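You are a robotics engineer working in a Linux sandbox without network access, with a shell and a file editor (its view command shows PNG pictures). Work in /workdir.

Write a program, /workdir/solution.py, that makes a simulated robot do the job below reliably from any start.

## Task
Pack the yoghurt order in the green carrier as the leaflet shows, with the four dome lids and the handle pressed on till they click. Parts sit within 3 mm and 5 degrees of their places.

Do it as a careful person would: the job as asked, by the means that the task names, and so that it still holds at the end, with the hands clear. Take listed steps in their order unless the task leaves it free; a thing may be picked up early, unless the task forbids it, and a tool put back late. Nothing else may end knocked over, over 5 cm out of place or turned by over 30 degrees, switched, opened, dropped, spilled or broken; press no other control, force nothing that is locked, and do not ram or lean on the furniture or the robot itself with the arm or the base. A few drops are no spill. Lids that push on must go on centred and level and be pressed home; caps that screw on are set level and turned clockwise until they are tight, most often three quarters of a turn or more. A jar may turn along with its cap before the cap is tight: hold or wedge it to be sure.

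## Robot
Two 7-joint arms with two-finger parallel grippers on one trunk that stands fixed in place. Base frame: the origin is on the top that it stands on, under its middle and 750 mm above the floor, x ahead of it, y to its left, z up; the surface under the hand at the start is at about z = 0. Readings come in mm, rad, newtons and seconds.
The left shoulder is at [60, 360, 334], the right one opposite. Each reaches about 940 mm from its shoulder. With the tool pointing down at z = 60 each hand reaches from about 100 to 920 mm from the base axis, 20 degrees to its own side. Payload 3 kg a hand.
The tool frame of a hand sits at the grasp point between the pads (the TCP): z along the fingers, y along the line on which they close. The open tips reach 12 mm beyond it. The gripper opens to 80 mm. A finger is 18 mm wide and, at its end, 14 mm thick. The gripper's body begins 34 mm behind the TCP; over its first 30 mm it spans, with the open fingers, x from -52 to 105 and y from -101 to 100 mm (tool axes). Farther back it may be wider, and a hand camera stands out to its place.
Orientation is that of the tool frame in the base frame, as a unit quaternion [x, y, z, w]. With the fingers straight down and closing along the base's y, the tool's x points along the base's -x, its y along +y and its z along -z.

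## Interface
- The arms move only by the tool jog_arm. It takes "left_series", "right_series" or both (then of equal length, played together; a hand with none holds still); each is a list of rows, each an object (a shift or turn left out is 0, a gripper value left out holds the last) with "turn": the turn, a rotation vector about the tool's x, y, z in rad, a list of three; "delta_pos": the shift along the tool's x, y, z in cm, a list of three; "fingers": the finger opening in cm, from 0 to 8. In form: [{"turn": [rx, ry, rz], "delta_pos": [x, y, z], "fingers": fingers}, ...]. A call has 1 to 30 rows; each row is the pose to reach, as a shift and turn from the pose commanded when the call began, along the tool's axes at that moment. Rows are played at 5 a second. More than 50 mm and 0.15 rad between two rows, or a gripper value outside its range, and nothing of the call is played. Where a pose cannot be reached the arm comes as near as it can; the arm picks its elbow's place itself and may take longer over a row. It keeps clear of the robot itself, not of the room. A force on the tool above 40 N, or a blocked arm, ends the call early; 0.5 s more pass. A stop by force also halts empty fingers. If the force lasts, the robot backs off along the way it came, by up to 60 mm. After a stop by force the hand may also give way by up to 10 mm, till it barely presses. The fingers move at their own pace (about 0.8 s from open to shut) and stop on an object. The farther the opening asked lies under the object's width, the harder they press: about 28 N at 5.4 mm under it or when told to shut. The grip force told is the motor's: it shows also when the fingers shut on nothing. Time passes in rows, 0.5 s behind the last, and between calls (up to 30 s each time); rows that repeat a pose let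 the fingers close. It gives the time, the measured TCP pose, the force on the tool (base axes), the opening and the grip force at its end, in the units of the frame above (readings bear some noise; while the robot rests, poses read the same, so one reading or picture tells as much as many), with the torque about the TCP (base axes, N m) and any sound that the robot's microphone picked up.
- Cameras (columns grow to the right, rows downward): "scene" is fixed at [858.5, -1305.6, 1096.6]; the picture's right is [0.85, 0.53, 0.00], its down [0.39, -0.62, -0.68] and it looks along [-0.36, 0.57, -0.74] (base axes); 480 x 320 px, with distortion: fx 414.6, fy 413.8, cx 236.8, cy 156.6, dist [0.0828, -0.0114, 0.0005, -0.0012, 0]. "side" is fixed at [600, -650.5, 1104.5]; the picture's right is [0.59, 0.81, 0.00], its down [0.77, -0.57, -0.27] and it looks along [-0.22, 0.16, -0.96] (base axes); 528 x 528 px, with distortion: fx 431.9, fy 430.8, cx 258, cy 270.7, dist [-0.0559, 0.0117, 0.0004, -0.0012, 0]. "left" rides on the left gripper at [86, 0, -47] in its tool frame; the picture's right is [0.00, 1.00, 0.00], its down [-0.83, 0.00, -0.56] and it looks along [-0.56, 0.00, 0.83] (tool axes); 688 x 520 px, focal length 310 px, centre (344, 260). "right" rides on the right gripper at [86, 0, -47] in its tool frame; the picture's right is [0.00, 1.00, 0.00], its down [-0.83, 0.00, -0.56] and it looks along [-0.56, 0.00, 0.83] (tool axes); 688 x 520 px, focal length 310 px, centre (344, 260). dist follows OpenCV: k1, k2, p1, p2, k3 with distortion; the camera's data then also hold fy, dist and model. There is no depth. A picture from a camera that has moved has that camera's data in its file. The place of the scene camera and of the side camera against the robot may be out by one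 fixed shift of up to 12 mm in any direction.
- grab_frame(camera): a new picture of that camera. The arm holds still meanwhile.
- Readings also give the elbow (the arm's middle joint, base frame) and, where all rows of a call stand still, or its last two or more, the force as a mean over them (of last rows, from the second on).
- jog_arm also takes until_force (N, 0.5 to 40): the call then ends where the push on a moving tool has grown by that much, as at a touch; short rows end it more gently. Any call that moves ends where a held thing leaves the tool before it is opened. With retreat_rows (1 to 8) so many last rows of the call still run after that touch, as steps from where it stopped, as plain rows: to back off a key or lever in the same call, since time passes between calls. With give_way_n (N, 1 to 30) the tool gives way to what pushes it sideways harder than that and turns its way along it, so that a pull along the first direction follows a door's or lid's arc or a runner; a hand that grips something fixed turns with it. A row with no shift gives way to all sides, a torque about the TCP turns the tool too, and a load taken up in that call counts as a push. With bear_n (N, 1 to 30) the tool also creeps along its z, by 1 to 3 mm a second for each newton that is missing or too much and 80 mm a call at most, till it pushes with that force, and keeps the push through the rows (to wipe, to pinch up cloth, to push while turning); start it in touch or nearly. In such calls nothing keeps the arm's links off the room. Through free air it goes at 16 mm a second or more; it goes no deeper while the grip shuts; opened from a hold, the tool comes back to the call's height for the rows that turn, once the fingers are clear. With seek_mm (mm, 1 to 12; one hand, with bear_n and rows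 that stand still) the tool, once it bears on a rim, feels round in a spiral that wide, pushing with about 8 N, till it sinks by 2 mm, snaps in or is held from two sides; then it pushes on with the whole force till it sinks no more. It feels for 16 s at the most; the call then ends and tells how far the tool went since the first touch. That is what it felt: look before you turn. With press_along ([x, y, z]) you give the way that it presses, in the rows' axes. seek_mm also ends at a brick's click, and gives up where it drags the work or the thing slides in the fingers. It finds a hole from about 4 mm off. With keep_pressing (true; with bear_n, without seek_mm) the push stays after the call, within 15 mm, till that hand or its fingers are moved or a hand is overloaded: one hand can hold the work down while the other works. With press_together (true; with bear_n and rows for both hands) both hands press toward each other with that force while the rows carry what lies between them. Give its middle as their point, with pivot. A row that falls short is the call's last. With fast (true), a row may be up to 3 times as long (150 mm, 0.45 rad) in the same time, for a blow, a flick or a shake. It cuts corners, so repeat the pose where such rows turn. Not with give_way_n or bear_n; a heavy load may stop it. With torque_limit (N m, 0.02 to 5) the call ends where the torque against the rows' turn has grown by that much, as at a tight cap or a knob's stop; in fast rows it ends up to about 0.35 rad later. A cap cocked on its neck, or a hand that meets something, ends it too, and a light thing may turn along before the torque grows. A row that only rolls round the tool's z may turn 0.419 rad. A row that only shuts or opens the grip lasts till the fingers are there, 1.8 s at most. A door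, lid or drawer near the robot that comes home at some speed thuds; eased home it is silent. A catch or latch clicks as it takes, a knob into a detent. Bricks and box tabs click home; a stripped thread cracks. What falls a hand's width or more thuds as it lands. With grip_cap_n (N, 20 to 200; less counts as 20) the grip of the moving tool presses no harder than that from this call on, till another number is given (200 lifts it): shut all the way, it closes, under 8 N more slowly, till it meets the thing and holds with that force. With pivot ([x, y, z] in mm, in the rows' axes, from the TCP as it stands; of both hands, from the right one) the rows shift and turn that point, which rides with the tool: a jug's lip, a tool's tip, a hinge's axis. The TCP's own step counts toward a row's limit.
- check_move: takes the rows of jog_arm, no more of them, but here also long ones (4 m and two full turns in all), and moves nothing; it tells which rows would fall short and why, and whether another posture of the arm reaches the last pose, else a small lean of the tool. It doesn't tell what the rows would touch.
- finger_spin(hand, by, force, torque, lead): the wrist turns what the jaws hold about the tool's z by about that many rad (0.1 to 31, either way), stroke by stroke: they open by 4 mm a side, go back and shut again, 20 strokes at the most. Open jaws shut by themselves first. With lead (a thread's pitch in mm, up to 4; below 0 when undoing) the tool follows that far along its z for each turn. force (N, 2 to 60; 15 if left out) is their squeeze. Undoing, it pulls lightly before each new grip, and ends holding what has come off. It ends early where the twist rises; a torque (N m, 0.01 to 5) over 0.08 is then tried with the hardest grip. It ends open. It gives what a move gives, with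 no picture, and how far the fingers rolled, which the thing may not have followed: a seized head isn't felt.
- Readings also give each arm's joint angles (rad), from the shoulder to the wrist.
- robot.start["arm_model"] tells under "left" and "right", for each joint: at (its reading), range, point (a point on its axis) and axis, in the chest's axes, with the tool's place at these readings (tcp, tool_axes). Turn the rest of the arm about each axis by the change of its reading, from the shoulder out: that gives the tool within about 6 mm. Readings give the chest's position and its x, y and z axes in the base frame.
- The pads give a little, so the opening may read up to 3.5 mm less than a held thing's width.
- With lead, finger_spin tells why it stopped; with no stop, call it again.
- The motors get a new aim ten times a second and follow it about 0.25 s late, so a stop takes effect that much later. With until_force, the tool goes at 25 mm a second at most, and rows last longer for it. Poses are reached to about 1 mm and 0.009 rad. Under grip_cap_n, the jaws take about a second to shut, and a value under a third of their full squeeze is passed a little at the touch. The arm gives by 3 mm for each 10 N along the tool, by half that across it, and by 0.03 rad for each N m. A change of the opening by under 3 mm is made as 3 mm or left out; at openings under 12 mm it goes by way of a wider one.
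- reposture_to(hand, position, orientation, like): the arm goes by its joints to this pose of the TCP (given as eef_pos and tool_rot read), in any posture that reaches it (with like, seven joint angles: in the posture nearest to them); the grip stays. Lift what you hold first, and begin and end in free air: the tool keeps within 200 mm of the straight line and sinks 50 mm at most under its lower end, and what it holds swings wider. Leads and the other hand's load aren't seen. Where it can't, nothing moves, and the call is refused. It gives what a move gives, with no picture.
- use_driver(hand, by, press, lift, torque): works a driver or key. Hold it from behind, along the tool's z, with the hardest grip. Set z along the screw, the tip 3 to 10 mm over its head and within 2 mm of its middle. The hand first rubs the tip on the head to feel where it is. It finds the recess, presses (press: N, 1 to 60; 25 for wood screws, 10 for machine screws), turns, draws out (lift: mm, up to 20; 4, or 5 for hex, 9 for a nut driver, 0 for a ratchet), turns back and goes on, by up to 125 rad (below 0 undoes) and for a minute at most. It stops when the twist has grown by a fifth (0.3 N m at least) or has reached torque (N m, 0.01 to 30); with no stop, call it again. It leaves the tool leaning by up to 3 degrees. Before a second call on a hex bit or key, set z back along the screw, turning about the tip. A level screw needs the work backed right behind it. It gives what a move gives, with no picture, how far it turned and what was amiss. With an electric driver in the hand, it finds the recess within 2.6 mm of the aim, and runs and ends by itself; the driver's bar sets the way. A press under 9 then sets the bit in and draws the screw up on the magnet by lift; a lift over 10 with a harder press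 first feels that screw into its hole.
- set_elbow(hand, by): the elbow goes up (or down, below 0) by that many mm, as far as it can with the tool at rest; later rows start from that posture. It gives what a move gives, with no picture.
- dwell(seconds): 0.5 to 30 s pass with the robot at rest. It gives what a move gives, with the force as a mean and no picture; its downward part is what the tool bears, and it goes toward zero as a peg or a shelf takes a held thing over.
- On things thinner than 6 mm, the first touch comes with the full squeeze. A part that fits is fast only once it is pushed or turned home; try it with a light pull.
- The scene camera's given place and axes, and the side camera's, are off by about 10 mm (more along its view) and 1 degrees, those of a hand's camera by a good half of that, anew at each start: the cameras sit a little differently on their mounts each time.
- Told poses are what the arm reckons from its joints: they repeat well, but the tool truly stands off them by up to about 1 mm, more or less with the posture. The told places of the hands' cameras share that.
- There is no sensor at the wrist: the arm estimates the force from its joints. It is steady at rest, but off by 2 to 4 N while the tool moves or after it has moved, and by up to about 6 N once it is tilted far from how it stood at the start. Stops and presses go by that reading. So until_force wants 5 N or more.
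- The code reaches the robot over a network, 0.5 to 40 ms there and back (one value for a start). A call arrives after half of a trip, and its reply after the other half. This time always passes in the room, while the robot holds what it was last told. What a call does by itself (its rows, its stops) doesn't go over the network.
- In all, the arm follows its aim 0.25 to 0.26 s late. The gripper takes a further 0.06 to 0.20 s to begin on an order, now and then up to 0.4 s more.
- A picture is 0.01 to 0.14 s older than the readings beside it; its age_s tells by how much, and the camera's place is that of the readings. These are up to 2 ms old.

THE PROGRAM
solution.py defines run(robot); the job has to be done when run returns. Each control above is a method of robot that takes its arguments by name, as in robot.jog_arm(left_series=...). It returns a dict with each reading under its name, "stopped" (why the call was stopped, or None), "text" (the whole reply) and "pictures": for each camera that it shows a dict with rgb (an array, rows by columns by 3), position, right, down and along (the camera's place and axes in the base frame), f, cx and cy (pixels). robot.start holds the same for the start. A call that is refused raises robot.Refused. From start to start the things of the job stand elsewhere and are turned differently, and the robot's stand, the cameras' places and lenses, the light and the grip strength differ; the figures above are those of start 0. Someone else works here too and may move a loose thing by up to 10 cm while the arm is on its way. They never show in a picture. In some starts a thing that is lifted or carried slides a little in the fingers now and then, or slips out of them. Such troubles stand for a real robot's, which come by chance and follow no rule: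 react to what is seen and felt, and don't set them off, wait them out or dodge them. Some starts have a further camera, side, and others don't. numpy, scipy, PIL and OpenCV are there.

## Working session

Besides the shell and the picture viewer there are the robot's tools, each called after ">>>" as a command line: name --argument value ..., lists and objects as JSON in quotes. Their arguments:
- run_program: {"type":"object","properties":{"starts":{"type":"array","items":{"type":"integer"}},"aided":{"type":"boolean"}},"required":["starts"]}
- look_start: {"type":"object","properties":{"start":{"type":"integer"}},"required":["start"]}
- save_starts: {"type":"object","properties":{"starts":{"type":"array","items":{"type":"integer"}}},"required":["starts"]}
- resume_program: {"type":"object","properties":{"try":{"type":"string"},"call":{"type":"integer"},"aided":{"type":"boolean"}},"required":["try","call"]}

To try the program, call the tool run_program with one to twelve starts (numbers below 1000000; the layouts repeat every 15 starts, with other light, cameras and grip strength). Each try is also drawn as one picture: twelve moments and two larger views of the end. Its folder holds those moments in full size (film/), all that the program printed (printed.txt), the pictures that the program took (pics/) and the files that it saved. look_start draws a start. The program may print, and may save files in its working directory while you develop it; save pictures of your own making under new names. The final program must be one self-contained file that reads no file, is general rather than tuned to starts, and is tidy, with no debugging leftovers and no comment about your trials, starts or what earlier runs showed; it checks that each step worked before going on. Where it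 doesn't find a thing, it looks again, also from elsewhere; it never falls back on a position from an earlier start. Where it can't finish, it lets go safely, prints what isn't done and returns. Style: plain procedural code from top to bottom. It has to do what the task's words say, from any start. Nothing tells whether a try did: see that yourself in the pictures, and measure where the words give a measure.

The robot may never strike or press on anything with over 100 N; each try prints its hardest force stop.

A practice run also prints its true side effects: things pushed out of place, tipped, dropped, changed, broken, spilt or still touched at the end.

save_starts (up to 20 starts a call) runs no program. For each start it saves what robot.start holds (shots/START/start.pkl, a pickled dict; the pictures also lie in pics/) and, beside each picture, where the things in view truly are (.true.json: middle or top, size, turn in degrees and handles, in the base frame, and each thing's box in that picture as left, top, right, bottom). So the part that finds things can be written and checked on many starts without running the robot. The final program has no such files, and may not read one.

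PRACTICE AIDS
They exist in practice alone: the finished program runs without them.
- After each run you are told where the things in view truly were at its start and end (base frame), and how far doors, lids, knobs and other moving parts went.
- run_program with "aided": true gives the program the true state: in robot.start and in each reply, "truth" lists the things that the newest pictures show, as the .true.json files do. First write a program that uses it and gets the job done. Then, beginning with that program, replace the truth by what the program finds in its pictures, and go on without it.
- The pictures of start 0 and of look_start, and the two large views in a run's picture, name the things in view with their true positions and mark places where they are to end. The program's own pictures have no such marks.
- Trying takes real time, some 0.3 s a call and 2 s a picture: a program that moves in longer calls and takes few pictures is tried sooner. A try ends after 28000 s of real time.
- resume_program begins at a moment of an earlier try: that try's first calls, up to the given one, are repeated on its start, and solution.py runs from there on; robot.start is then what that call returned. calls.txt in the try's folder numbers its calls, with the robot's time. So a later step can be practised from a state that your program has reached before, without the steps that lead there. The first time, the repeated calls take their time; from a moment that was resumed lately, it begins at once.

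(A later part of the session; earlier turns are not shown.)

```bash
cd /workdir && cat src/g_find.py
```

```text
# ---------------------------------------------------------------- finding things

CELL = 2.0
MAP_X, MAP_Y = np.arange(40, 700, CELL), np.arange(-1100, 150, CELL)
YAWS = np.radians(np.arange(0, 180, 3))
COUNTS = {"leaflet": 1, "carrier": 1, "rack": 1, "handle": 1, "spoon": 4,
          "pot": 4, "honey": 2, "berry": 2, "granola": 2, "lid": 4}
LEAST_SCORE = {"carrier": 0.4, "rack": 0.4, "handle": 0.3, "spoon": 0.27,
               "pot": 0.36, "honey": 0.28, "berry": 0.28, "granola": 0.28, "lid": 0.25}

# A part's colour, and circles (radius, height) on which it shows.
COLOURS = {"pot": ("blue", [(25.1, 37), (26.2, 48)]), "honey": ("amber", [(17.1, 8), (17.1, 27)]),
           "berry": ("purple", [(12, 21.7), (21, 21.7)]), "granola": ("brown", [(12, 21.7), (21, 21.7)])}


def hue_is(colour, name):
    """Which of the RGB values have a part's colour."""
    red, green, blue = np.moveaxis(colour + 4.0, -1, 0)
    if name == "green":
        return (green > 1.25 * red) & (green > 1.05 * blue)
    if name == "blue":
        return (blue > 1.45 * red) & (green > 1.22 * red)
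    if name == "purple":
        return (red > 1.2 * green) & (blue > 1.15 * green)
    if name == "amber":
        return (red > 1.1 * green) & (green > 1.9 * blue)
    return (red > 1.1 * green) & (green > 1.05 * blue)


def from_above(world, views, level, feature):
    """The mean over the views of a feature of the table's map, with all taken to lie at one level."""
    points = grid(MAP_X, MAP_Y, [level]).reshape(len(MAP_X), len(MAP_Y), 3)
    total, count = 0, 0.3
    for view in views:
        places = project(world, view, points)
        eye = camera_pose(world, view)[:3, 3]
        valid = sample(view["free"], places) * (norm(points - eye) < 1.75 * (eye[Z] - level))
        total, count = total + valid * feature(sample(view["colour"], places)), count + valid
    return total / count


def edge_directions(colour):
    """Edges as complex numbers: twice their normal's angle, with a length from 0 to 1."""
    root = np.sqrt(colour + 8)
    slope = cv2.Sobel(root, -1, 0, 1) + 1j * cv2.Sobel(root, -1, 1, 0)
    return (slope ** 2).sum(2) / ((np.abs(slope) ** 2).sum(2) + 2.5)


def peaks(score, count, apart):
    """Places and values of the highest peaks of a map."""
    score = score.astype(np.float32)
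    top = score >= cv2.dilate(score, np.ones((int(2 * apart / CELL) + 1,) * 2, np.uint8))
    i, j = np.nonzero(top & (score > 1e-3))
    order = np.argsort(-score[i, j])[:count]
    return [(MAP_X[i[k]], MAP_Y[j[k]], score[i[k], j[k]]) for k in order]


def search(image, points, values, yaws, count, apart=20):
    """Poses (x, y, yaw) where a pattern of points with values best matches a map.

    A complex map and values hold edge directions, which turn with the pattern.
    """
    half = int(norm(points[:, :2]).max() / CELL) + 5
    scores = []
    for yaw in yaws:
        cells = np.round(carried(turn(Z, yaw), points)[:, :2] / CELL).astype(int) + half
        pattern = np.zeros((2 * half + 1,) * 2, complex)
        np.add.at(pattern, tuple(cells.T), values * (np.exp(2j * yaw) if np.iscomplexobj(values) else 1))
        scores.append(sum(
            cv2.filter2D(part(image).astype(np.float32), -1, cv2.GaussianBlur(part(pattern).copy(), (0, 0), 0.9),
                         borderType=cv2.BORDER_CONSTANT) for part in (np.real, np.imag)[:1 + np.iscomplexobj(values)]))
    turned = np.take(yaws, np.argmax(scores, 0))
    return [(x, y, turned[np.searchsorted(MAP_X, x), np.searchsorted(MAP_Y, y)])
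            for x, y, _ in peaks(np.max(scores, 0), count, apart)]


def directions(ways):
    return -(ways[:, X] + 1j * ways[:, Y]) ** 2


def carrier_guesses(world, views):
    """Where the map shows a green top with pockets."""
    length, width, top, openings = BLOCKS["carrier"]
    green = from_above(world, views, MAT_TOP + top, lambda colour: hue_is(colour, "green"))
    points = grid(span(-141, 141, CELL), span(-101, 101, CELL), [0])
    values = np.where((np.abs(points[:, :2]) < [length / 2, width / 2]).all(1), 1.0, -1.0)
    for x, y, radius in openings[:6]:
        values[norm(points[:, :2] - [x, y]) < radius] = 0
    return [shift(x, y, MAT_TOP) @ turn(Z, yaw) for x, y, yaw in search(green, points, values, YAWS, 1)]


def rack_guesses(world, views):
    length, width, top, _ = BLOCKS["rack"]
    points, ways = rectangle(0, 0, 0, length / 2, width / 2, CELL)
    image = from_above(world, views, MAT_TOP + top, edge_directions)
    return [shift(x, y, MAT_TOP) @ turn(Z, yaw) for x, y, yaw in search(image, points, directions(ways), YAWS, 8)]


def flipped(kind):
    """Turns a part upside down where it stands."""
    return shift(z=HEIGHTS[kind]) @ turn(Y, np.pi)


def standing_guesses(world, views, kind, level, count, upside_down=False):
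    """Where the map shows a circle like the upper end of a part that stands at a level."""
    points, ways = circle(0, 0, 0, PROFILES[kind][0 if upside_down else -1][0], 90)
    image = from_above(world, views, level + HEIGHTS[kind], edge_directions)
    return [shift(x, y, level) @ (flipped(kind) if upside_down else np.eye(4))
            for x, y, _ in search(image, points, directions(ways), [0.0], count)]


def lying_guesses(world, views, kind):
    """Poses on its side, all round each patch of the part's colour."""
    name, circles = COLOURS[kind]
    radius, offset = np.mean(circles, 0)
    image = from_above(world, views, radius + 5, lambda colour: hue_is(colour, name))
    return [shift(x, y, radius + 5) @ turn(Z, yaw) @ turn(Y, np.radians(lean)) @ shift(z=-offset)
            for x, y, share in peaks(cv2.GaussianBlur(image, (0, 0), 4), 10, 40) if share > 0.15
            for yaw in np.arange(8) * np.pi / 4 for lean in (55, 85)]


def line_rays(world, view):
    """The rays to both ends of each straight line in a picture."""
    grey = np.sqrt(255 * view["colour"].mean(-1)).astype(np.uint8)
    ends = cv2.createLineSegmentDetector().detect(grey)[0].reshape(-1, 2, 2)
    focal, middle = view["lens"]
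    ends = (ends[norm(ends[:, 1] - ends[:, 0]) > 22] - middle) / focal
    return np.insert(ends, Z, 1, -1) @ camera_pose(world, view)[:3, :3].T


def support(world, view, points, ways):
    """For each set of edge points with their directions, the share that a view bears out."""
    places = project(world, view, points)
    along = project(world, view, points + ways) - places
    u, v = np.moveaxis(along / (norm(along)[..., None] + 1e-9), -1, 0)
    a, b, c = np.moveaxis(sample(view["tensor"], places), -1, 0)
    return (np.maximum(4 * (v * v * a - 2 * u * v * b + u * u * c) - 3 * (a + c), 0) / (a + c + 10)).mean(-1)


def stray_lines(world, views):
    """The ends of straight edges in space that are on no known thing, those best borne out first."""
    eyes, rays = [camera_pose(world, view)[:3, 3] for view in views], [line_rays(world, view) for view in views]
    lines = []
    for i, j in np.argwhere(~np.eye(len(views), dtype=bool)):
        planes = np.cross(rays[j][:, 0], rays[j][:, 1])
        depths = planes @ (eyes[j] - eyes[i]) / (rays[i] @ planes.T + 1e-9)
        ends = (eyes[i] + np.swapaxes(depths, 1, 2)[..., None] * rays[i][:, None]).reshape(-1, 2, 3)
        lengths = norm(ends[:, 1] - ends[:, 0])
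        lines.append(ends[(np.abs(ends[..., Z] - 90) < 92).all(1) & (lengths > 35) & (lengths < 112)])
    lines = world["random"].permutation(np.concatenate(lines))[:30000]
    lines = lines[world["tree"].query(lines)[0].max(1) > 9]
    ways = lines[:, 1:] - lines[:, :1]
    points = lines[:, :1] + np.linspace(0.05, 0.95, 14)[:, None] * ways
    chosen = []
    for ends in lines[np.argsort(-sum(support(world, view, points, ways / 100) for view in views))[:1000]]:
        if all(norm(ends.mean(0) - other.mean(0)) > 6 for other in chosen):
            chosen.append(ends)
    return chosen[:60]


def fallen_flat_guesses(world, views, kind):
    """Poses of a flat part that put one of its long edges on a stray line."""
    loop = mirrored(PLATES[kind][1])
    own = [line_frame(a, b) for a, b in zip(loop, np.roll(loop, -1, 0)) if norm(b - a) > 50]
    points, ways = polygon(loop, 5 if kind == "handle" else 2.5)
    guessed = []
    for a, b in stray_lines(world, views):
        poses = (np.array([line_frame(a, b), line_frame(b, a)])[:, None, None]
                 @ turn(Z, np.radians(np.arange(0, 360, 10)))[:, None] @ np.linalg.inv(own)).reshape(-1, 4, 4)
        turned_ways = ways @ np.swapaxes(poses[:, :3, :3], 1, 2)
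        shares = sum(support(world, view, carried(poses, points), turned_ways) for view in views)
        guessed.append((shares.max(), poses[np.argmax(shares)]))
    return [pose for _, pose in sorted(guessed, key=lambda guess: -guess[0])[:15]]


def rack_seats(world, kind):
    return [("rack", side * x, side * y, 4) for side in (1, -1) for x, y in RACK_SLOTS[kind] if things_of(world, "rack")]


def seat_pose(world, seat):
    """A seat is the kind of its block and a place in that block's frame."""
    return things_of(world, seat[0])[0]["pose"] @ shift(*seat[1:])


def block_of(thing):
    """The carrier or the rack, if the thing sits in one."""
    return thing.get("seat", [None])[0]


def usual_guesses(world, views, kind):
    """Guesses at a thing where such things stand, each with its spread and the score that it needs."""
    least = LEAST_SCORE[kind]
    if kind in BLOCKS:
        poses = (carrier_guesses if kind == "carrier" else rack_guesses)(world, views)
        return [dict(kind=kind, pose=pose, spread=[6, 6, 2, 0, 0, 2], least=least) for pose in poses]
    if kind in PLATES:
        return [dict(kind=kind, pose=seat_pose(world, seat), seat=seat, spread=[1.5] * 6, least=least)
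                for seat in rack_seats(world, kind)]
    return [dict(kind=kind, pose=pose, spread=[4, 4, 3, 9, 9, 0], least=least)
            for pose in standing_guesses(world, views, kind, MAT_TOP - 2, 40)]


def toppled_guesses(world, views, kind):
    poses = lying_guesses(world, views, kind) if kind in ("pot", "honey") else []
    return [dict(kind=kind, pose=pose, spread=[5, 5, 6, 11, 11, 0], least=LEAST_SCORE[kind]) for pose in poses]


def dropped_guesses(world, views, kind):
    """Guesses at a part that may have landed any way, on the mat or on the carrier."""
    guessed = usual_guesses(world, views, kind) + toppled_guesses(world, views, kind)
    if kind in PLATES:
        raised_seats = [shift(z=z) @ thing["pose"] for thing in guessed for z in (13, 26)]
        guessed += [dict(kind=kind, pose=pose, spread=[3, 3, 4, 4, 4, 10], least=0.55)
                    for pose in raised_seats + fallen_flat_guesses(world, views, kind)]
    elif kind in PROFILES:
        guessed += [dict(kind=kind, pose=pose, spread=[4, 4, 4, 10, 10, 0], least=1.25 * LEAST_SCORE[kind])
                    for level in (MAT_TOP - 2, 42, 68) for upside_down in (False, True)
                    for pose in standing_guesses(world, views, kind, level, 12, upside_down)]
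    return guessed


def shown_colours(world, thing, views, circles):
    """The colours that the views show on some circles of a round part, where these face the camera."""
    points = np.vstack([circle(0, 0, z, r, 24)[0] for r, z in circles])
    normals = np.where(points[:, 2:] > HEIGHTS[thing["kind"]], [0, 0, 1], points * [1, 1, 0] / norm(points[:, :2])[:, None])
    spots, colours = carried(thing["pose"], points), []
    for view in views:
        rays = (np.linalg.inv(thing["pose"]) @ camera_pose(world, view))[:3, 3] - points
        shown = ((normals * rays).sum(1) > 0.4 * norm(rays)) & in_sight(world, view, spots, neighbours(world, thing))
        colours.append(sample(view["colour"], project(world, view, spots)[None])[0][shown])
    return np.vstack(colours)


def colour_share(world, thing, views):
    """How much of the part's coloured area shows that colour; a third if the views show none of the area."""
    if thing["kind"] not in COLOURS:
        return 1.0
    name, circles = COLOURS[thing["kind"]]
    hits = hue_is(shown_colours(world, thing, views, circles), name)
    return (hits.sum() + 1) / (len(hits) + 3)


def cap_end_first(world, jar, views):
    """A honey jar with its frame the right way up: the gold cap is less red than the honey."""
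    redness = []
    for level in (5, 40):
        colours = shown_colours(world, jar, views, [(17, level)]) + 8
        redness.append(np.log(colours[:, 0] / colours[:, 1]).mean() if len(colours) else np.nan)
    trace("redness", np.array(redness) * 100)
    if redness[1] > redness[0] + 0.04:
        return fit(world, dict(jar, pose=jar["pose"] @ flipped("honey")), views, small_spread(jar))
    return jar


def views_of(world, views, point, most=6):
    """The views that show a point best."""
    around = point + np.array([[0, 0, 0], [15, 15, 0], [-15, -15, 0]])
    seeing = [view for view in views if in_sight(world, view, around, []).all()]
    return sorted(seeing, key=lambda view: norm(camera_pose(world, view)[:3, 3] - point))[:most]


def things_of(world, kind):
    return [thing for thing in world["things"] if thing["kind"] == kind]


def missing(world, kind):
    return COUNTS[kind] - len(things_of(world, kind))


def place_is_taken(world, thing):
    """Whether a known thing is in the middle of this one, or the other way round."""
    for other in world["things"]:
        for outer, inner in ((other, thing), (thing, other)):
            planes = HULLS[outer["kind"]] @ np.linalg.inv(outer["pose"])
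            if (planes @ np.r_[centre(inner), 1]).max() < (0 if outer["kind"] in BLOCKS else 8):
                return True
    return False


def refit(world, thing, views, spread):
    """Fits a thing again. One that stands aslant, as on the mat's edge, is tried leaning every way."""
    if not is_aslant(thing):
        return fit(world, thing, views, spread)
    x, y, z = centre(thing) - [0, 0, HEIGHTS[thing["kind"]] / 2]
    leaning = shift(x, y, 5 if z < 20 else z) @ turn(Z, np.radians(np.arange(0, 360, 60))) @ turn(Y, 0.2)
    thing = best_fit(world, thing, [thing["pose"], *leaning], views, [3, 3, 3, 5, 5, 0])
    return fit(world, thing, views, small_spread(thing))


def is_aslant(thing):
    return thing["kind"] in PROFILES and 3 < tilt(thing["pose"]) < 35


def find_kind(world, views, kind, guesses):
    """Adds the missing things of one kind that the views show near the guesses."""
    found = []
    for thing in guesses(world, views, kind) if missing(world, kind) else []:
        near = views_of(world, views, centre(thing))
        if len(near) > 1 and not place_is_taken(world, thing) and colour_share(world, thing, near) > 0.12:
            thing = fit(world, thing, near, thing["spread"])
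            if thing["score"] > 0.6 * thing["least"]:
                thing = refit(world, thing, near, np.multiply(thing["spread"], 0.6))
                found += [thing] * int(thing["score"] > thing["least"] and colour_share(world, thing, near) > 0.2)
    trace("cands", kind, [(round(t["score"], 2), *centre(t).round().astype(int).tolist(), int(tilt(t["pose"]))) for t in sorted(found, key=lambda thing: -thing["score"])[:8]]) if found else 0
    for thing in sorted(found, key=lambda thing: -thing["score"] - 0.1 * ("seat" in thing)):
        if missing(world, kind) and not place_is_taken(world, thing):
            near = views_of(world, views, centre(thing))
            world["things"].append(cap_end_first(world, thing, near) if kind == "honey" else thing)


def triangulated(world, first, second):
    """Points in space from the features that two views share."""
    sift = cv2.SIFT_create(contrastThreshold=0.02)
    (spots, marks), (other_spots, other_marks) = [
        sift.detectAndCompute(cv2.cvtColor(view["rgb"], cv2.COLOR_RGB2GRAY), view["free"]) for view in (first, second)]
    pairs = [a for a, b in cv2.BFMatcher().knnMatch(marks, other_marks, 2) if a.distance < 0.8 * b.distance]
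    if not pairs:
        return np.zeros((0, 3))
    places = np.array([[spots[pair.queryIdx].pt, other_spots[pair.trainIdx].pt] for pair in pairs])
    rays = (places - first["lens"][1]) / first["lens"][0]
    cameras = [np.linalg.inv(camera_pose(world, view))[:3] for view in (first, second)]
    points = cv2.triangulatePoints(*cameras, rays[:, 0].T, rays[:, 1].T)
    points = (points[:3] / points[3]).T
    return points[norm(project(world, first, points) - places[:, 0]) < 1]


def find_leaflet(world, views):
    """Adds the leaflet's stand: the sloping plane with the most printed features, fitted to its lines."""
    points = np.vstack([triangulated(world, view, other) for i, view in enumerate(views) for other in views[:i][-3:]])
    points = points[(points[:, Z] > 70) & (points[:, Z] < 300) & (np.abs(points[:, X]) < 400)]
    best = []
    for yaw in np.radians(np.arange(-40, 41)):
        levels = points @ (turn(Z, yaw) @ turn(Y, LEAFLET_SLOPE))[:3, Z]
        for level in levels:
            on_plane = np.abs(levels - level) < 3.5
            if on_plane.sum() > len(best):
                best, foot = points[on_plane], turn(Z, yaw) @ shift(levels[on_plane].mean() / np.sin(LEAFLET_SLOPE))
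    if len(best) > 15:
        guessed = [dict(kind="leaflet", pose=foot @ shift(y=np.median(best @ foot[:3, Y]) + y)) for y in range(-120, 121, 20)]
        near = sorted(views, key=lambda view: norm(view["tool"][:3, 3] - centre(guessed[6])))[:8]
        found = [fit(world, thing, near, [2, 7, 0, 0, 0, 0.7], others=[]) for thing in guessed]
        trace("leaflet", len(best), [(round(t["score"], 2), t["points"], int(t["pose"][Y, 3])) for t in found])
        world["things"].append(max(found, key=lambda thing: thing["score"]))
```

```bash
cd /workdir && cat src/h_plan.py src/i_see.py
```

```text
# ---------------------------------------------------------------- planning grips and ways

# Ways to grip a part: the turn about its axis, how high over its foot the fingertips end, its width
# there, the opening to take it with, and a cost.
GRIPS = {
    "pot": [(0, 35, 54, 76, 0)],
    "berry": [(0, 11, 50, 70, 0)],
    "granola": [(0, 11, 50, 70, 0)],
    "lid": [(0, 10.5, 58, 78, 0)],
    "honey": [(0, 26, 33, 54, 0), (0, 35, 33, 54, 1)],
    "spoon": [(90, 75, 23, 36, 0), (0, 80, 2, 20, 3)],
    "handle": [(0, 118, 4, 24, 0)],
}

# For a part that is upside down: how far past its foot the fingertips end, its width there, and the opening.
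FOOT_GRIPS = {"pot": (22, 46, 70), "berry": (14, 57, 76), "granola": (14, 57, 76), "lid": (13, 62, 80), "honey": (18, 34, 54)}

# Where on its axis a part that has fallen over may be gripped.
SIDE_LEVELS = {"pot": (44, 30), "honey": (34, 24)}
LYING = {"pot": 84, "honey": 90, "spoon": 90}  # the tilt at which a part lies

# How deep a part goes into its seat, and how far short of that it may be let go.
SEAT_DEPTH = {"pot": 30, "berry": 8, "granola": 8, "lid": 18, "honey": 22, "spoon": 28, "handle": 26}
DROPS = {"pot": (0, 8), "honey": (0, 6, 12, 17, 21), "spoon": (0, 8, 16)}
PICK_HOVER, PLACE_HOVER, LOOSE = 60, 25, 9


def refresh_obstacles(world):
    world["cloud"] = cloud_of([thing for thing in world["things"] if thing is not world["held"]])
    world["tree"] = cKDTree(world["cloud"])


def cloud_of(things):
    """Points on the things and on the arm's own foot."""
    foot = [circle(*SHOULDER[:2], z, 72, 30)[0] for z in span(0, 260, 16)]
    return np.vstack(foot + [carried(thing["pose"], SURFACES[thing["kind"]]) for thing in things])


def moving_boxes(world):
    boxes = hand_boxes(finger_gap(world))
    if world["held"] is None:
        return boxes
    points = carried(world["in_hand"], SURFACES[world["held"]["kind"]])
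    return np.concatenate([boxes, [[points.min(0), points.max(0)]]])


def spins(kind):
    """The turns about its own axis after which a part looks the same."""
    return turn(Z, np.radians(np.arange(0, 360, 180 if kind in PLATES else 15)))


def side_grip(level, lean, back):
    return shift(z=level) @ pointing_down(0, lean) @ shift(z=-back)


def top_grip(tips, yaw, lean):
    return shift(z=tips + 12 * np.cos(np.radians(lean)) + 9 * abs(np.sin(np.radians(lean)))) @ pointing_down(yaw, lean)


def pinch_grip(lean):
    """Takes a lying spoon by the edges of its bowl, with the lowest corner of each fingertip."""
    side, corner = np.sign(lean), 9 * np.sign(90 - abs(lean))
    return shift(0, 3 * side, 83) @ pointing_down(90, lean) @ shift(-side * corner, 0, -12)


def is_upside_down(part):
    return part["kind"] in PROFILES and tilt(part["pose"]) > 140


def grips(part):
    """The grips on a part, cheapest first, each with the tool's pose in the part's frame."""
    kind, found = part["kind"], []
    if is_upside_down(part):
        depth, width, opening = FOOT_GRIPS[kind]
        return [dict(pose=turn(X, np.pi) @ top_grip(-depth, 0, lean), width=width, opening=opening, cost=abs(lean) / 20)
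                for lean in (0, 10, -10, 20, -20, 30)]
    for yaw, tips, width, opening, cost in GRIPS[kind]:
        for lean in range(-30, 71, 10):
            hard_to_see = (kind in PLATES and lean > 35) * (12 if yaw == 90 and lean > 45 else 2)
            found.append(dict(pose=top_grip(tips, yaw, lean), width=width, opening=opening,
                              cost=cost + abs(lean - 3) / 20 + hard_to_see))
    if kind == "spoon" and tilt(part["pose"]) > 35:
        found += [dict(found[0], pose=pinch_grip(lean), opening=32, cost=abs(lean) / 10 + 6 * (lean > 0), feels=True)
                  for lean in (-30, -40, -50, -60, -75, -90, 65, 75, 90)]
    if kind in SIDE_LEVELS and tilt(part["pose"]) > 35:
        for level, lean, back in grid(SIDE_LEVELS[kind], [-100, -85, -70, -45, -40, 50, 55, 60, 75, 90], [0, 6]):
            found.append(dict(found[0], pose=side_grip(level, lean, back), cost=abs(lean) / 20 + (6 - back) / 12))
    return sorted(found, key=lambda grip: grip["cost"])


def levelled(part):
    """A part's pose; a round one is turned about its axis till its y is level."""
    pose = part["pose"]
    return pose if part["kind"] in PLATES else pose @ turn(Z, np.arctan2(pose[Z, Y], pose[Z, X]))


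def raised(tools, height):
    """Tool poses moved upward, as far as that goes without a shift along the line of closing."""
    up = [0, 0, 1] - tools[..., Z, Y, None] * tools[..., :3, Y]
    return shift(*np.moveaxis(height * up / norm(up)[..., None], -1, 0)) @ tools


def best_reach(world, tools, gap, hover, cloud, floor, limit):
    """Of some tool poses the one best reached from above: its cost, index and hover posture."""
    boxes = hand_boxes(gap)
    lowest = carried(tools, box_corners(boxes).reshape(-1, 3))[..., Z].min(-1)
    cloud = cloud[norm(cloud - tools[0, :3, 3]) < 420]
    best = limit, None, None
    for i in np.flatnonzero((lowest > floor + 1) & (tilt(tools) > 105) & (np.abs(tools[:, Z, Y]) < 0.5)):
        if hand_room(tools[i], boxes, cloud, -np.inf) < 1.5:
            continue
        path = np.array([raised(tools[i], share * hover) for share in (1, 0.5, 0.25, 0)])
        joints, cost = best_posture(world, path[[0, 3]], world["reading"]["right_joint angles"])
        if cost < best[0]:
            room = hand_room(path, boxes, cloud, -np.inf).min()
            cost += max(12 - room, 0) ** 2 / 20 + world["random"].uniform(0, world["doubt"])
            if room > 1.5 and cost < best[0]:
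                best = cost, i, joints
    return best


def plan_pick(world, part, grip, limit):
    tools = levelled(part) @ spins(part["kind"]) @ grip["pose"]
    cloud = cloud_of([thing for thing in world["things"] if thing is not part])
    floor = np.clip(carried(part["pose"], SURFACES[part["kind"]])[:, Z].min() + 3, 3, MAT_TOP)
    cost, i, joints = best_reach(world, tools, grip["opening"], PICK_HOVER, cloud, floor, limit)
    return None if i is None else dict(cost=cost, part=part, grip=grip, tool=tools[i], joints=joints)


def plan_place(world, part, grip, goals, limit):
    """The best way to bring a part, held like this, to one of the goals."""
    kind, best = part["kind"], None
    for goal in goals:
        block = block_of(goal)
        cloud = cloud_of([thing for thing in world["things"] if thing is not part and not (block and (
            thing["kind"] == block or norm(thing["pose"][:2, 3] - goal["poses"][0, :2, 3]) < 10))])
        floor = MAT_TOP + HEIGHTS.get(block, 0)
        for drop in DROPS.get(kind, (0,)) if block else (0,):
            poses = shift(z=drop) @ goal["poses"]
            hover = SEAT_DEPTH[kind] - drop + PLACE_HOVER if block else PICK_HOVER
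            extra = goal["cost"] + drop / 12 + (drop / 15) ** 2
            if extra < limit:
                cost, i, joints = best_reach(world, poses @ grip["pose"], grip["width"] + LOOSE, hover, cloud, floor,
                                             limit - extra)
                if i is not None:
                    limit = cost + extra
                    best = dict(cost=limit, goal=goal, pose=poses[i], drop=drop, hover=hover, joints=joints)
    return best


def plan_transfer(world, part, goals, limit=40):
    """The best pick of a part that lets it be brought to one of the goals."""
    best = None
    for grip in grips(part):
        pick = grip["cost"] + 1 < limit and plan_pick(world, part, grip, limit - grip["cost"] - 0.5)
        place = pick and plan_place(world, part, grip, goals, limit - grip["cost"] - pick["cost"])
        if place:
            limit = grip["cost"] + pick["cost"] + place["cost"]
            best = dict(pick, place=place, cost=limit)
    return best


def seat_goal(world, kind, seat):
    return dict(seat=seat, poses=seat_pose(world, seat) @ spins(kind), cost=0)


def open_seats(world, seats):
    filled = [thing.get("seat") for thing in world["things"]]
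    return [(kind, seat) for kind, seat in seats if seat not in filled]


def spare_spots(world, part, shoulder):
    """The middles of the roomiest free places on the mat that are handy for an arm."""
    others = cKDTree(cloud_of([thing for thing in world["things"] if thing is not part])[:, :2])
    spots = grid(MAP_X[::8], MAP_Y[::8])
    spots = spots[(spots @ world["mat"][:, :2].T + world["mat"][:, 2]).max(1) < -25]
    room = others.query(spots)[0]
    worth = np.minimum(room, 130) - np.abs(norm(spots - shoulder[:2]) - 480) / 4
    chosen = []
    for i in np.argsort(-worth):
        if room[i] > 50 and all(norm(spots[i] - other) > 70 for other in chosen):
            chosen.append(spots[i])
    return chosen


def spare_goals(world, part):
    """Goals where a part can be left to be taken again: in the rack, on its foot, or else lying with its top to the arm."""
    kind = part["kind"]
    goals = [seat_goal(world, kind, seat) for other, seat in open_seats(world, world["slots"]) if other == kind]
    for spot in spare_spots(world, part, SHOULDER)[:3]:
        if kind in PROFILES:
            goals.append(dict(poses=shift(*spot, MAT_TOP) @ spins(kind), cost=0))
        if kind in LYING:
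            inward = np.arctan2(SHOULDER[Y] - spot[Y], SHOULDER[X] - spot[X])
            lying = turn(Y, np.radians(LYING[kind])) @ turn(Z, np.pi / 2 * (kind == "spoon")) @ shift(z=-HEIGHTS[kind] / 2)
            level = MAT_TOP - carried(lying, SURFACES[kind])[:, Z].min()
            poses = shift(*spot, level) @ turn(Z, inward + np.radians([0, 30, -30, 60, -60])) @ lying
            righting = dict(pose=pinch_grip(-40) if kind == "spoon" else side_grip(SIDE_LEVELS[kind][0], 60, 6),
                            opening=GRIPS[kind][0][3])
            goals += [dict(poses=pose @ turn(Z, [0, np.pi]), cost=15) for pose in poses
                      if plan_pick(world, dict(part, pose=pose), righting, 6)]
    return goals


def unpacked(world, kind):
    return [thing for thing in things_of(world, kind) if block_of(thing) != "carrier"]


def plan_next(world, kind, seat):
    """The best plan to fill a seat; or else to move a part to where it can be gripped better, or to turn it over."""
    parts = sorted(unpacked(world, kind), key=lambda part: tilt(part["pose"]) > 35)
    best = None
    for part in parts:
        if not is_upside_down(part):
            best = plan_transfer(world, part, [seat_goal(world, kind, seat)], best["cost"] if best else 30) or best
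    for part in parts:
        if best is None and is_upside_down(part):
            picks = [plan_pick(world, part, grip, 30) for grip in grips(part)]
            best = min(filter(None, picks), key=lambda pick: pick["cost"] + pick["grip"]["cost"], default=None)
        elif best is None and not block_of(part):
            best = plan_transfer(world, part, spare_goals(world, part))
    return best
# ---------------------------------------------------------------- looking about

SURVEY = [((x, y, 20), 375, (y - SHOULDER[Y]) / 14, lean)
          for x, lean, way in ((230, 48, 1), (480, 28, -1)) for y in range(-880, 0, 160)[::way]]
AROUND = [(290, 0, 34), (290, 70, 25), (290, -80, 25), (310, 170, -8), (300, -20, 55)]


def look_at(world, target, distance, yaw, lean):
    """A list with a view of a point from about that way; empty if the arm can't take one."""
    for farther, turned, leaned in sorted(grid([0, 60], [0, 25, -25, 60, -60, 180], [0, 15, -15, -35]),
                                          key=lambda change: np.abs(change) @ [0.5, 0.6, 1]):
        aim = CAMERA @ [0, -0.12 * (distance + farther), distance + farther, 1]
        tool = shift(*target) @ pointing_down(yaw + turned, lean + leaned) @ shift(*-aim[:3])
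        if hand_room(tool, moving_boxes(world), world["cloud"], max(world["floor"], 100)) > 20:
            joints, cost = best_posture(world, tool[None], world["reading"]["right_joint angles"])
            if cost < 5 and np.abs(joints[4]) < 2 and travel(world, joints):
                return [look(world)]
    return []


def survey(world, twist=0):
    """Views of the whole table."""
    return [view for target, distance, yaw, lean in SURVEY for view in look_at(world, target, distance, yaw + twist, lean)]


def look_around(world, target, count=3, twist=0):
    return [view for distance, yaw, lean in AROUND[:count] for view in look_at(world, target, distance, yaw + twist, lean)]


def calibrate(world, views, twist):
    """Finds the carrier, and from views all round it where the camera sits on the hand."""
    world["mount"] = CAMERA
    for pose in carrier_guesses(world, views):
        around = look_around(world, pose[:3, 3] + [0, 0, HEIGHTS["carrier"]], len(AROUND), twist)
        if len(around) > 2:
            carrier = fit(world, dict(kind="carrier", pose=pose), around[:1], [8, 8, 6, 0, 0, 2])
            carrier["pose"][Z, 3] = MAT_TOP
            views += around
            for share in (1, 0.4):
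                carrier = fit(world, carrier, views_of(world, views, centre(carrier), 10),
                              share * np.array([6, 6, 0, 0, 0, 1]), mount_spread=share * np.array([4, 4, 7, 0.5, 0.5, 0.5]))
            trace("calibrated", carrier["score"], carrier["pose"][:3, 3], between(CAMERA, world["mount"]))
            if carrier["score"] > 0.45:
                world["things"].append(carrier)
                return True
    return False


def find_missing(world, views, guessers=(usual_guesses, toppled_guesses)):
    if missing(world, "leaflet"):
        find_leaflet(world, views)
    for kind in LEAST_SCORE:
        for guesses in guessers:
            find_kind(world, views, kind, guesses)
    refresh_obstacles(world)


def take_stock(world):
    """Looks over the table till all things are found, and tells whether the job can begin."""
    for twist in (0, 30, -30):
        views = survey(world, twist)
        if things_of(world, "carrier") or calibrate(world, views, twist):
            find_missing(world, views)
        if not things_of(world, "spoon") + things_of(world, "handle"):
            world["things"] = [thing for thing in world["things"] if thing["kind"] != "rack"]
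        trace("stock", twist, {kind: missing(world, kind) for kind in COUNTS if missing(world, kind)})
        if not any(missing(world, kind) for kind in COUNTS):
            break
    if missing(world, "carrier") or missing(world, "leaflet"):
        return False
    on_mat = [carried(thing["pose"], SURFACES[thing["kind"]])[:, :2] for thing in world["things"]
              if tilt(thing["pose"]) < 4 and abs(thing["pose"][Z, 3] - MAT_TOP) < 4]
    world["mat"], world["floor"] = hull_planes(np.vstack(on_mat)), MAT_TOP
    world["slots"] = [(thing["kind"], thing["seat"]) for thing in world["things"] if block_of(thing)]
    for thing in [thing for thing in world["things"] if is_aslant(thing)]:
        trace("aslant", thing["kind"], centre(thing), tilt(thing["pose"]), thing["score"])
        views = look_around(world, centre(thing))
        update_things(world, views)
        find_missing(world, views)
        trace("aslant", thing["kind"], centre(thing), tilt(thing["pose"]), thing["score"])
    return True


def is_there(world, thing, views, share=0.75):
    score = thing["score"] / LEAST_SCORE[thing["kind"]]
    return score > 1.5 or score > share and colour_share(world, thing, views) > 0.12


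def forget(world, thing):
    world["things"] = [other for other in world["things"] if other is not thing]


def follow(world, kind, views, search_too=False):
    """Moves the carrier or the rack, with all in it, to where the views show it, and tells whether they do."""
    for block in things_of(world, kind):
        seen = fit(world, block, views, small_spread(block))
        if search_too and not is_there(world, seen, views, 1):
            anew = dict(world, things=[])
            find_kind(anew, views, kind, usual_guesses)
            seen = (anew["things"] or [seen])[0]
            if seen["pose"][:3, X] @ block["pose"][:3, X] < 0:
                seen["pose"] = seen["pose"] @ turn(Z, np.pi)
        trace(kind, seen["score"], seen["points"], (seen["pose"] - block["pose"])[:3, 3])
        if is_there(world, seen, views):
            move = seen["pose"] @ np.linalg.inv(block["pose"])
            for thing in world["things"]:
                if thing is block or block_of(thing) == kind:
                    thing["pose"] = move @ thing["pose"]
            return True
    return False


def update_things(world, views):
    """Checks the loose things that the views show, and forgets those that are gone."""
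    for thing in world["things"]:
        near = views_of(world, views, centre(thing))
        if len(near) < 2 or thing["kind"] == "leaflet" or block_of(thing) == "carrier" or thing is world["held"]:
            continue
        if thing["kind"] in BLOCKS:
            follow(world, thing["kind"], near, True)
            continue
        seen = refit(world, thing, near, small_spread(thing))
        if is_there(world, seen, near, 0.9):
            thing.update(seen)
        elif seen["points"] > 30:
            trace("gone", thing["kind"], centre(thing), seen["score"])
            forget(world, thing)
    refresh_obstacles(world)


def look_again(world, place, kind):
    """Looks round a place, and then over the whole table, till no thing of the kind is missing."""
    twist = world["random"].uniform(-25, 25)
    views = look_around(world, [*place[:2], 30], 3, twist)
    update_things(world, views)
    if missing(world, kind):
        views += look_around(world, [*place[:2], 30], 2, twist + 40)
    find_missing(world, views, [dropped_guesses])
    if missing(world, kind):
        views += survey(world, twist)
        update_things(world, views)
        find_missing(world, views, [dropped_guesses])
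        world["vain_searches"] += missing(world, kind) > 0


def small_spread(thing):
    if thing["kind"] in BLOCKS:
        return [2, 2, 1, 0, 0, 0.7]
    if thing["kind"] in PLATES:
        return [0.7] * 6 if block_of(thing) else [2] * 6
    return [2.5, 2.5, 1.8, 3, 3, 0]
```

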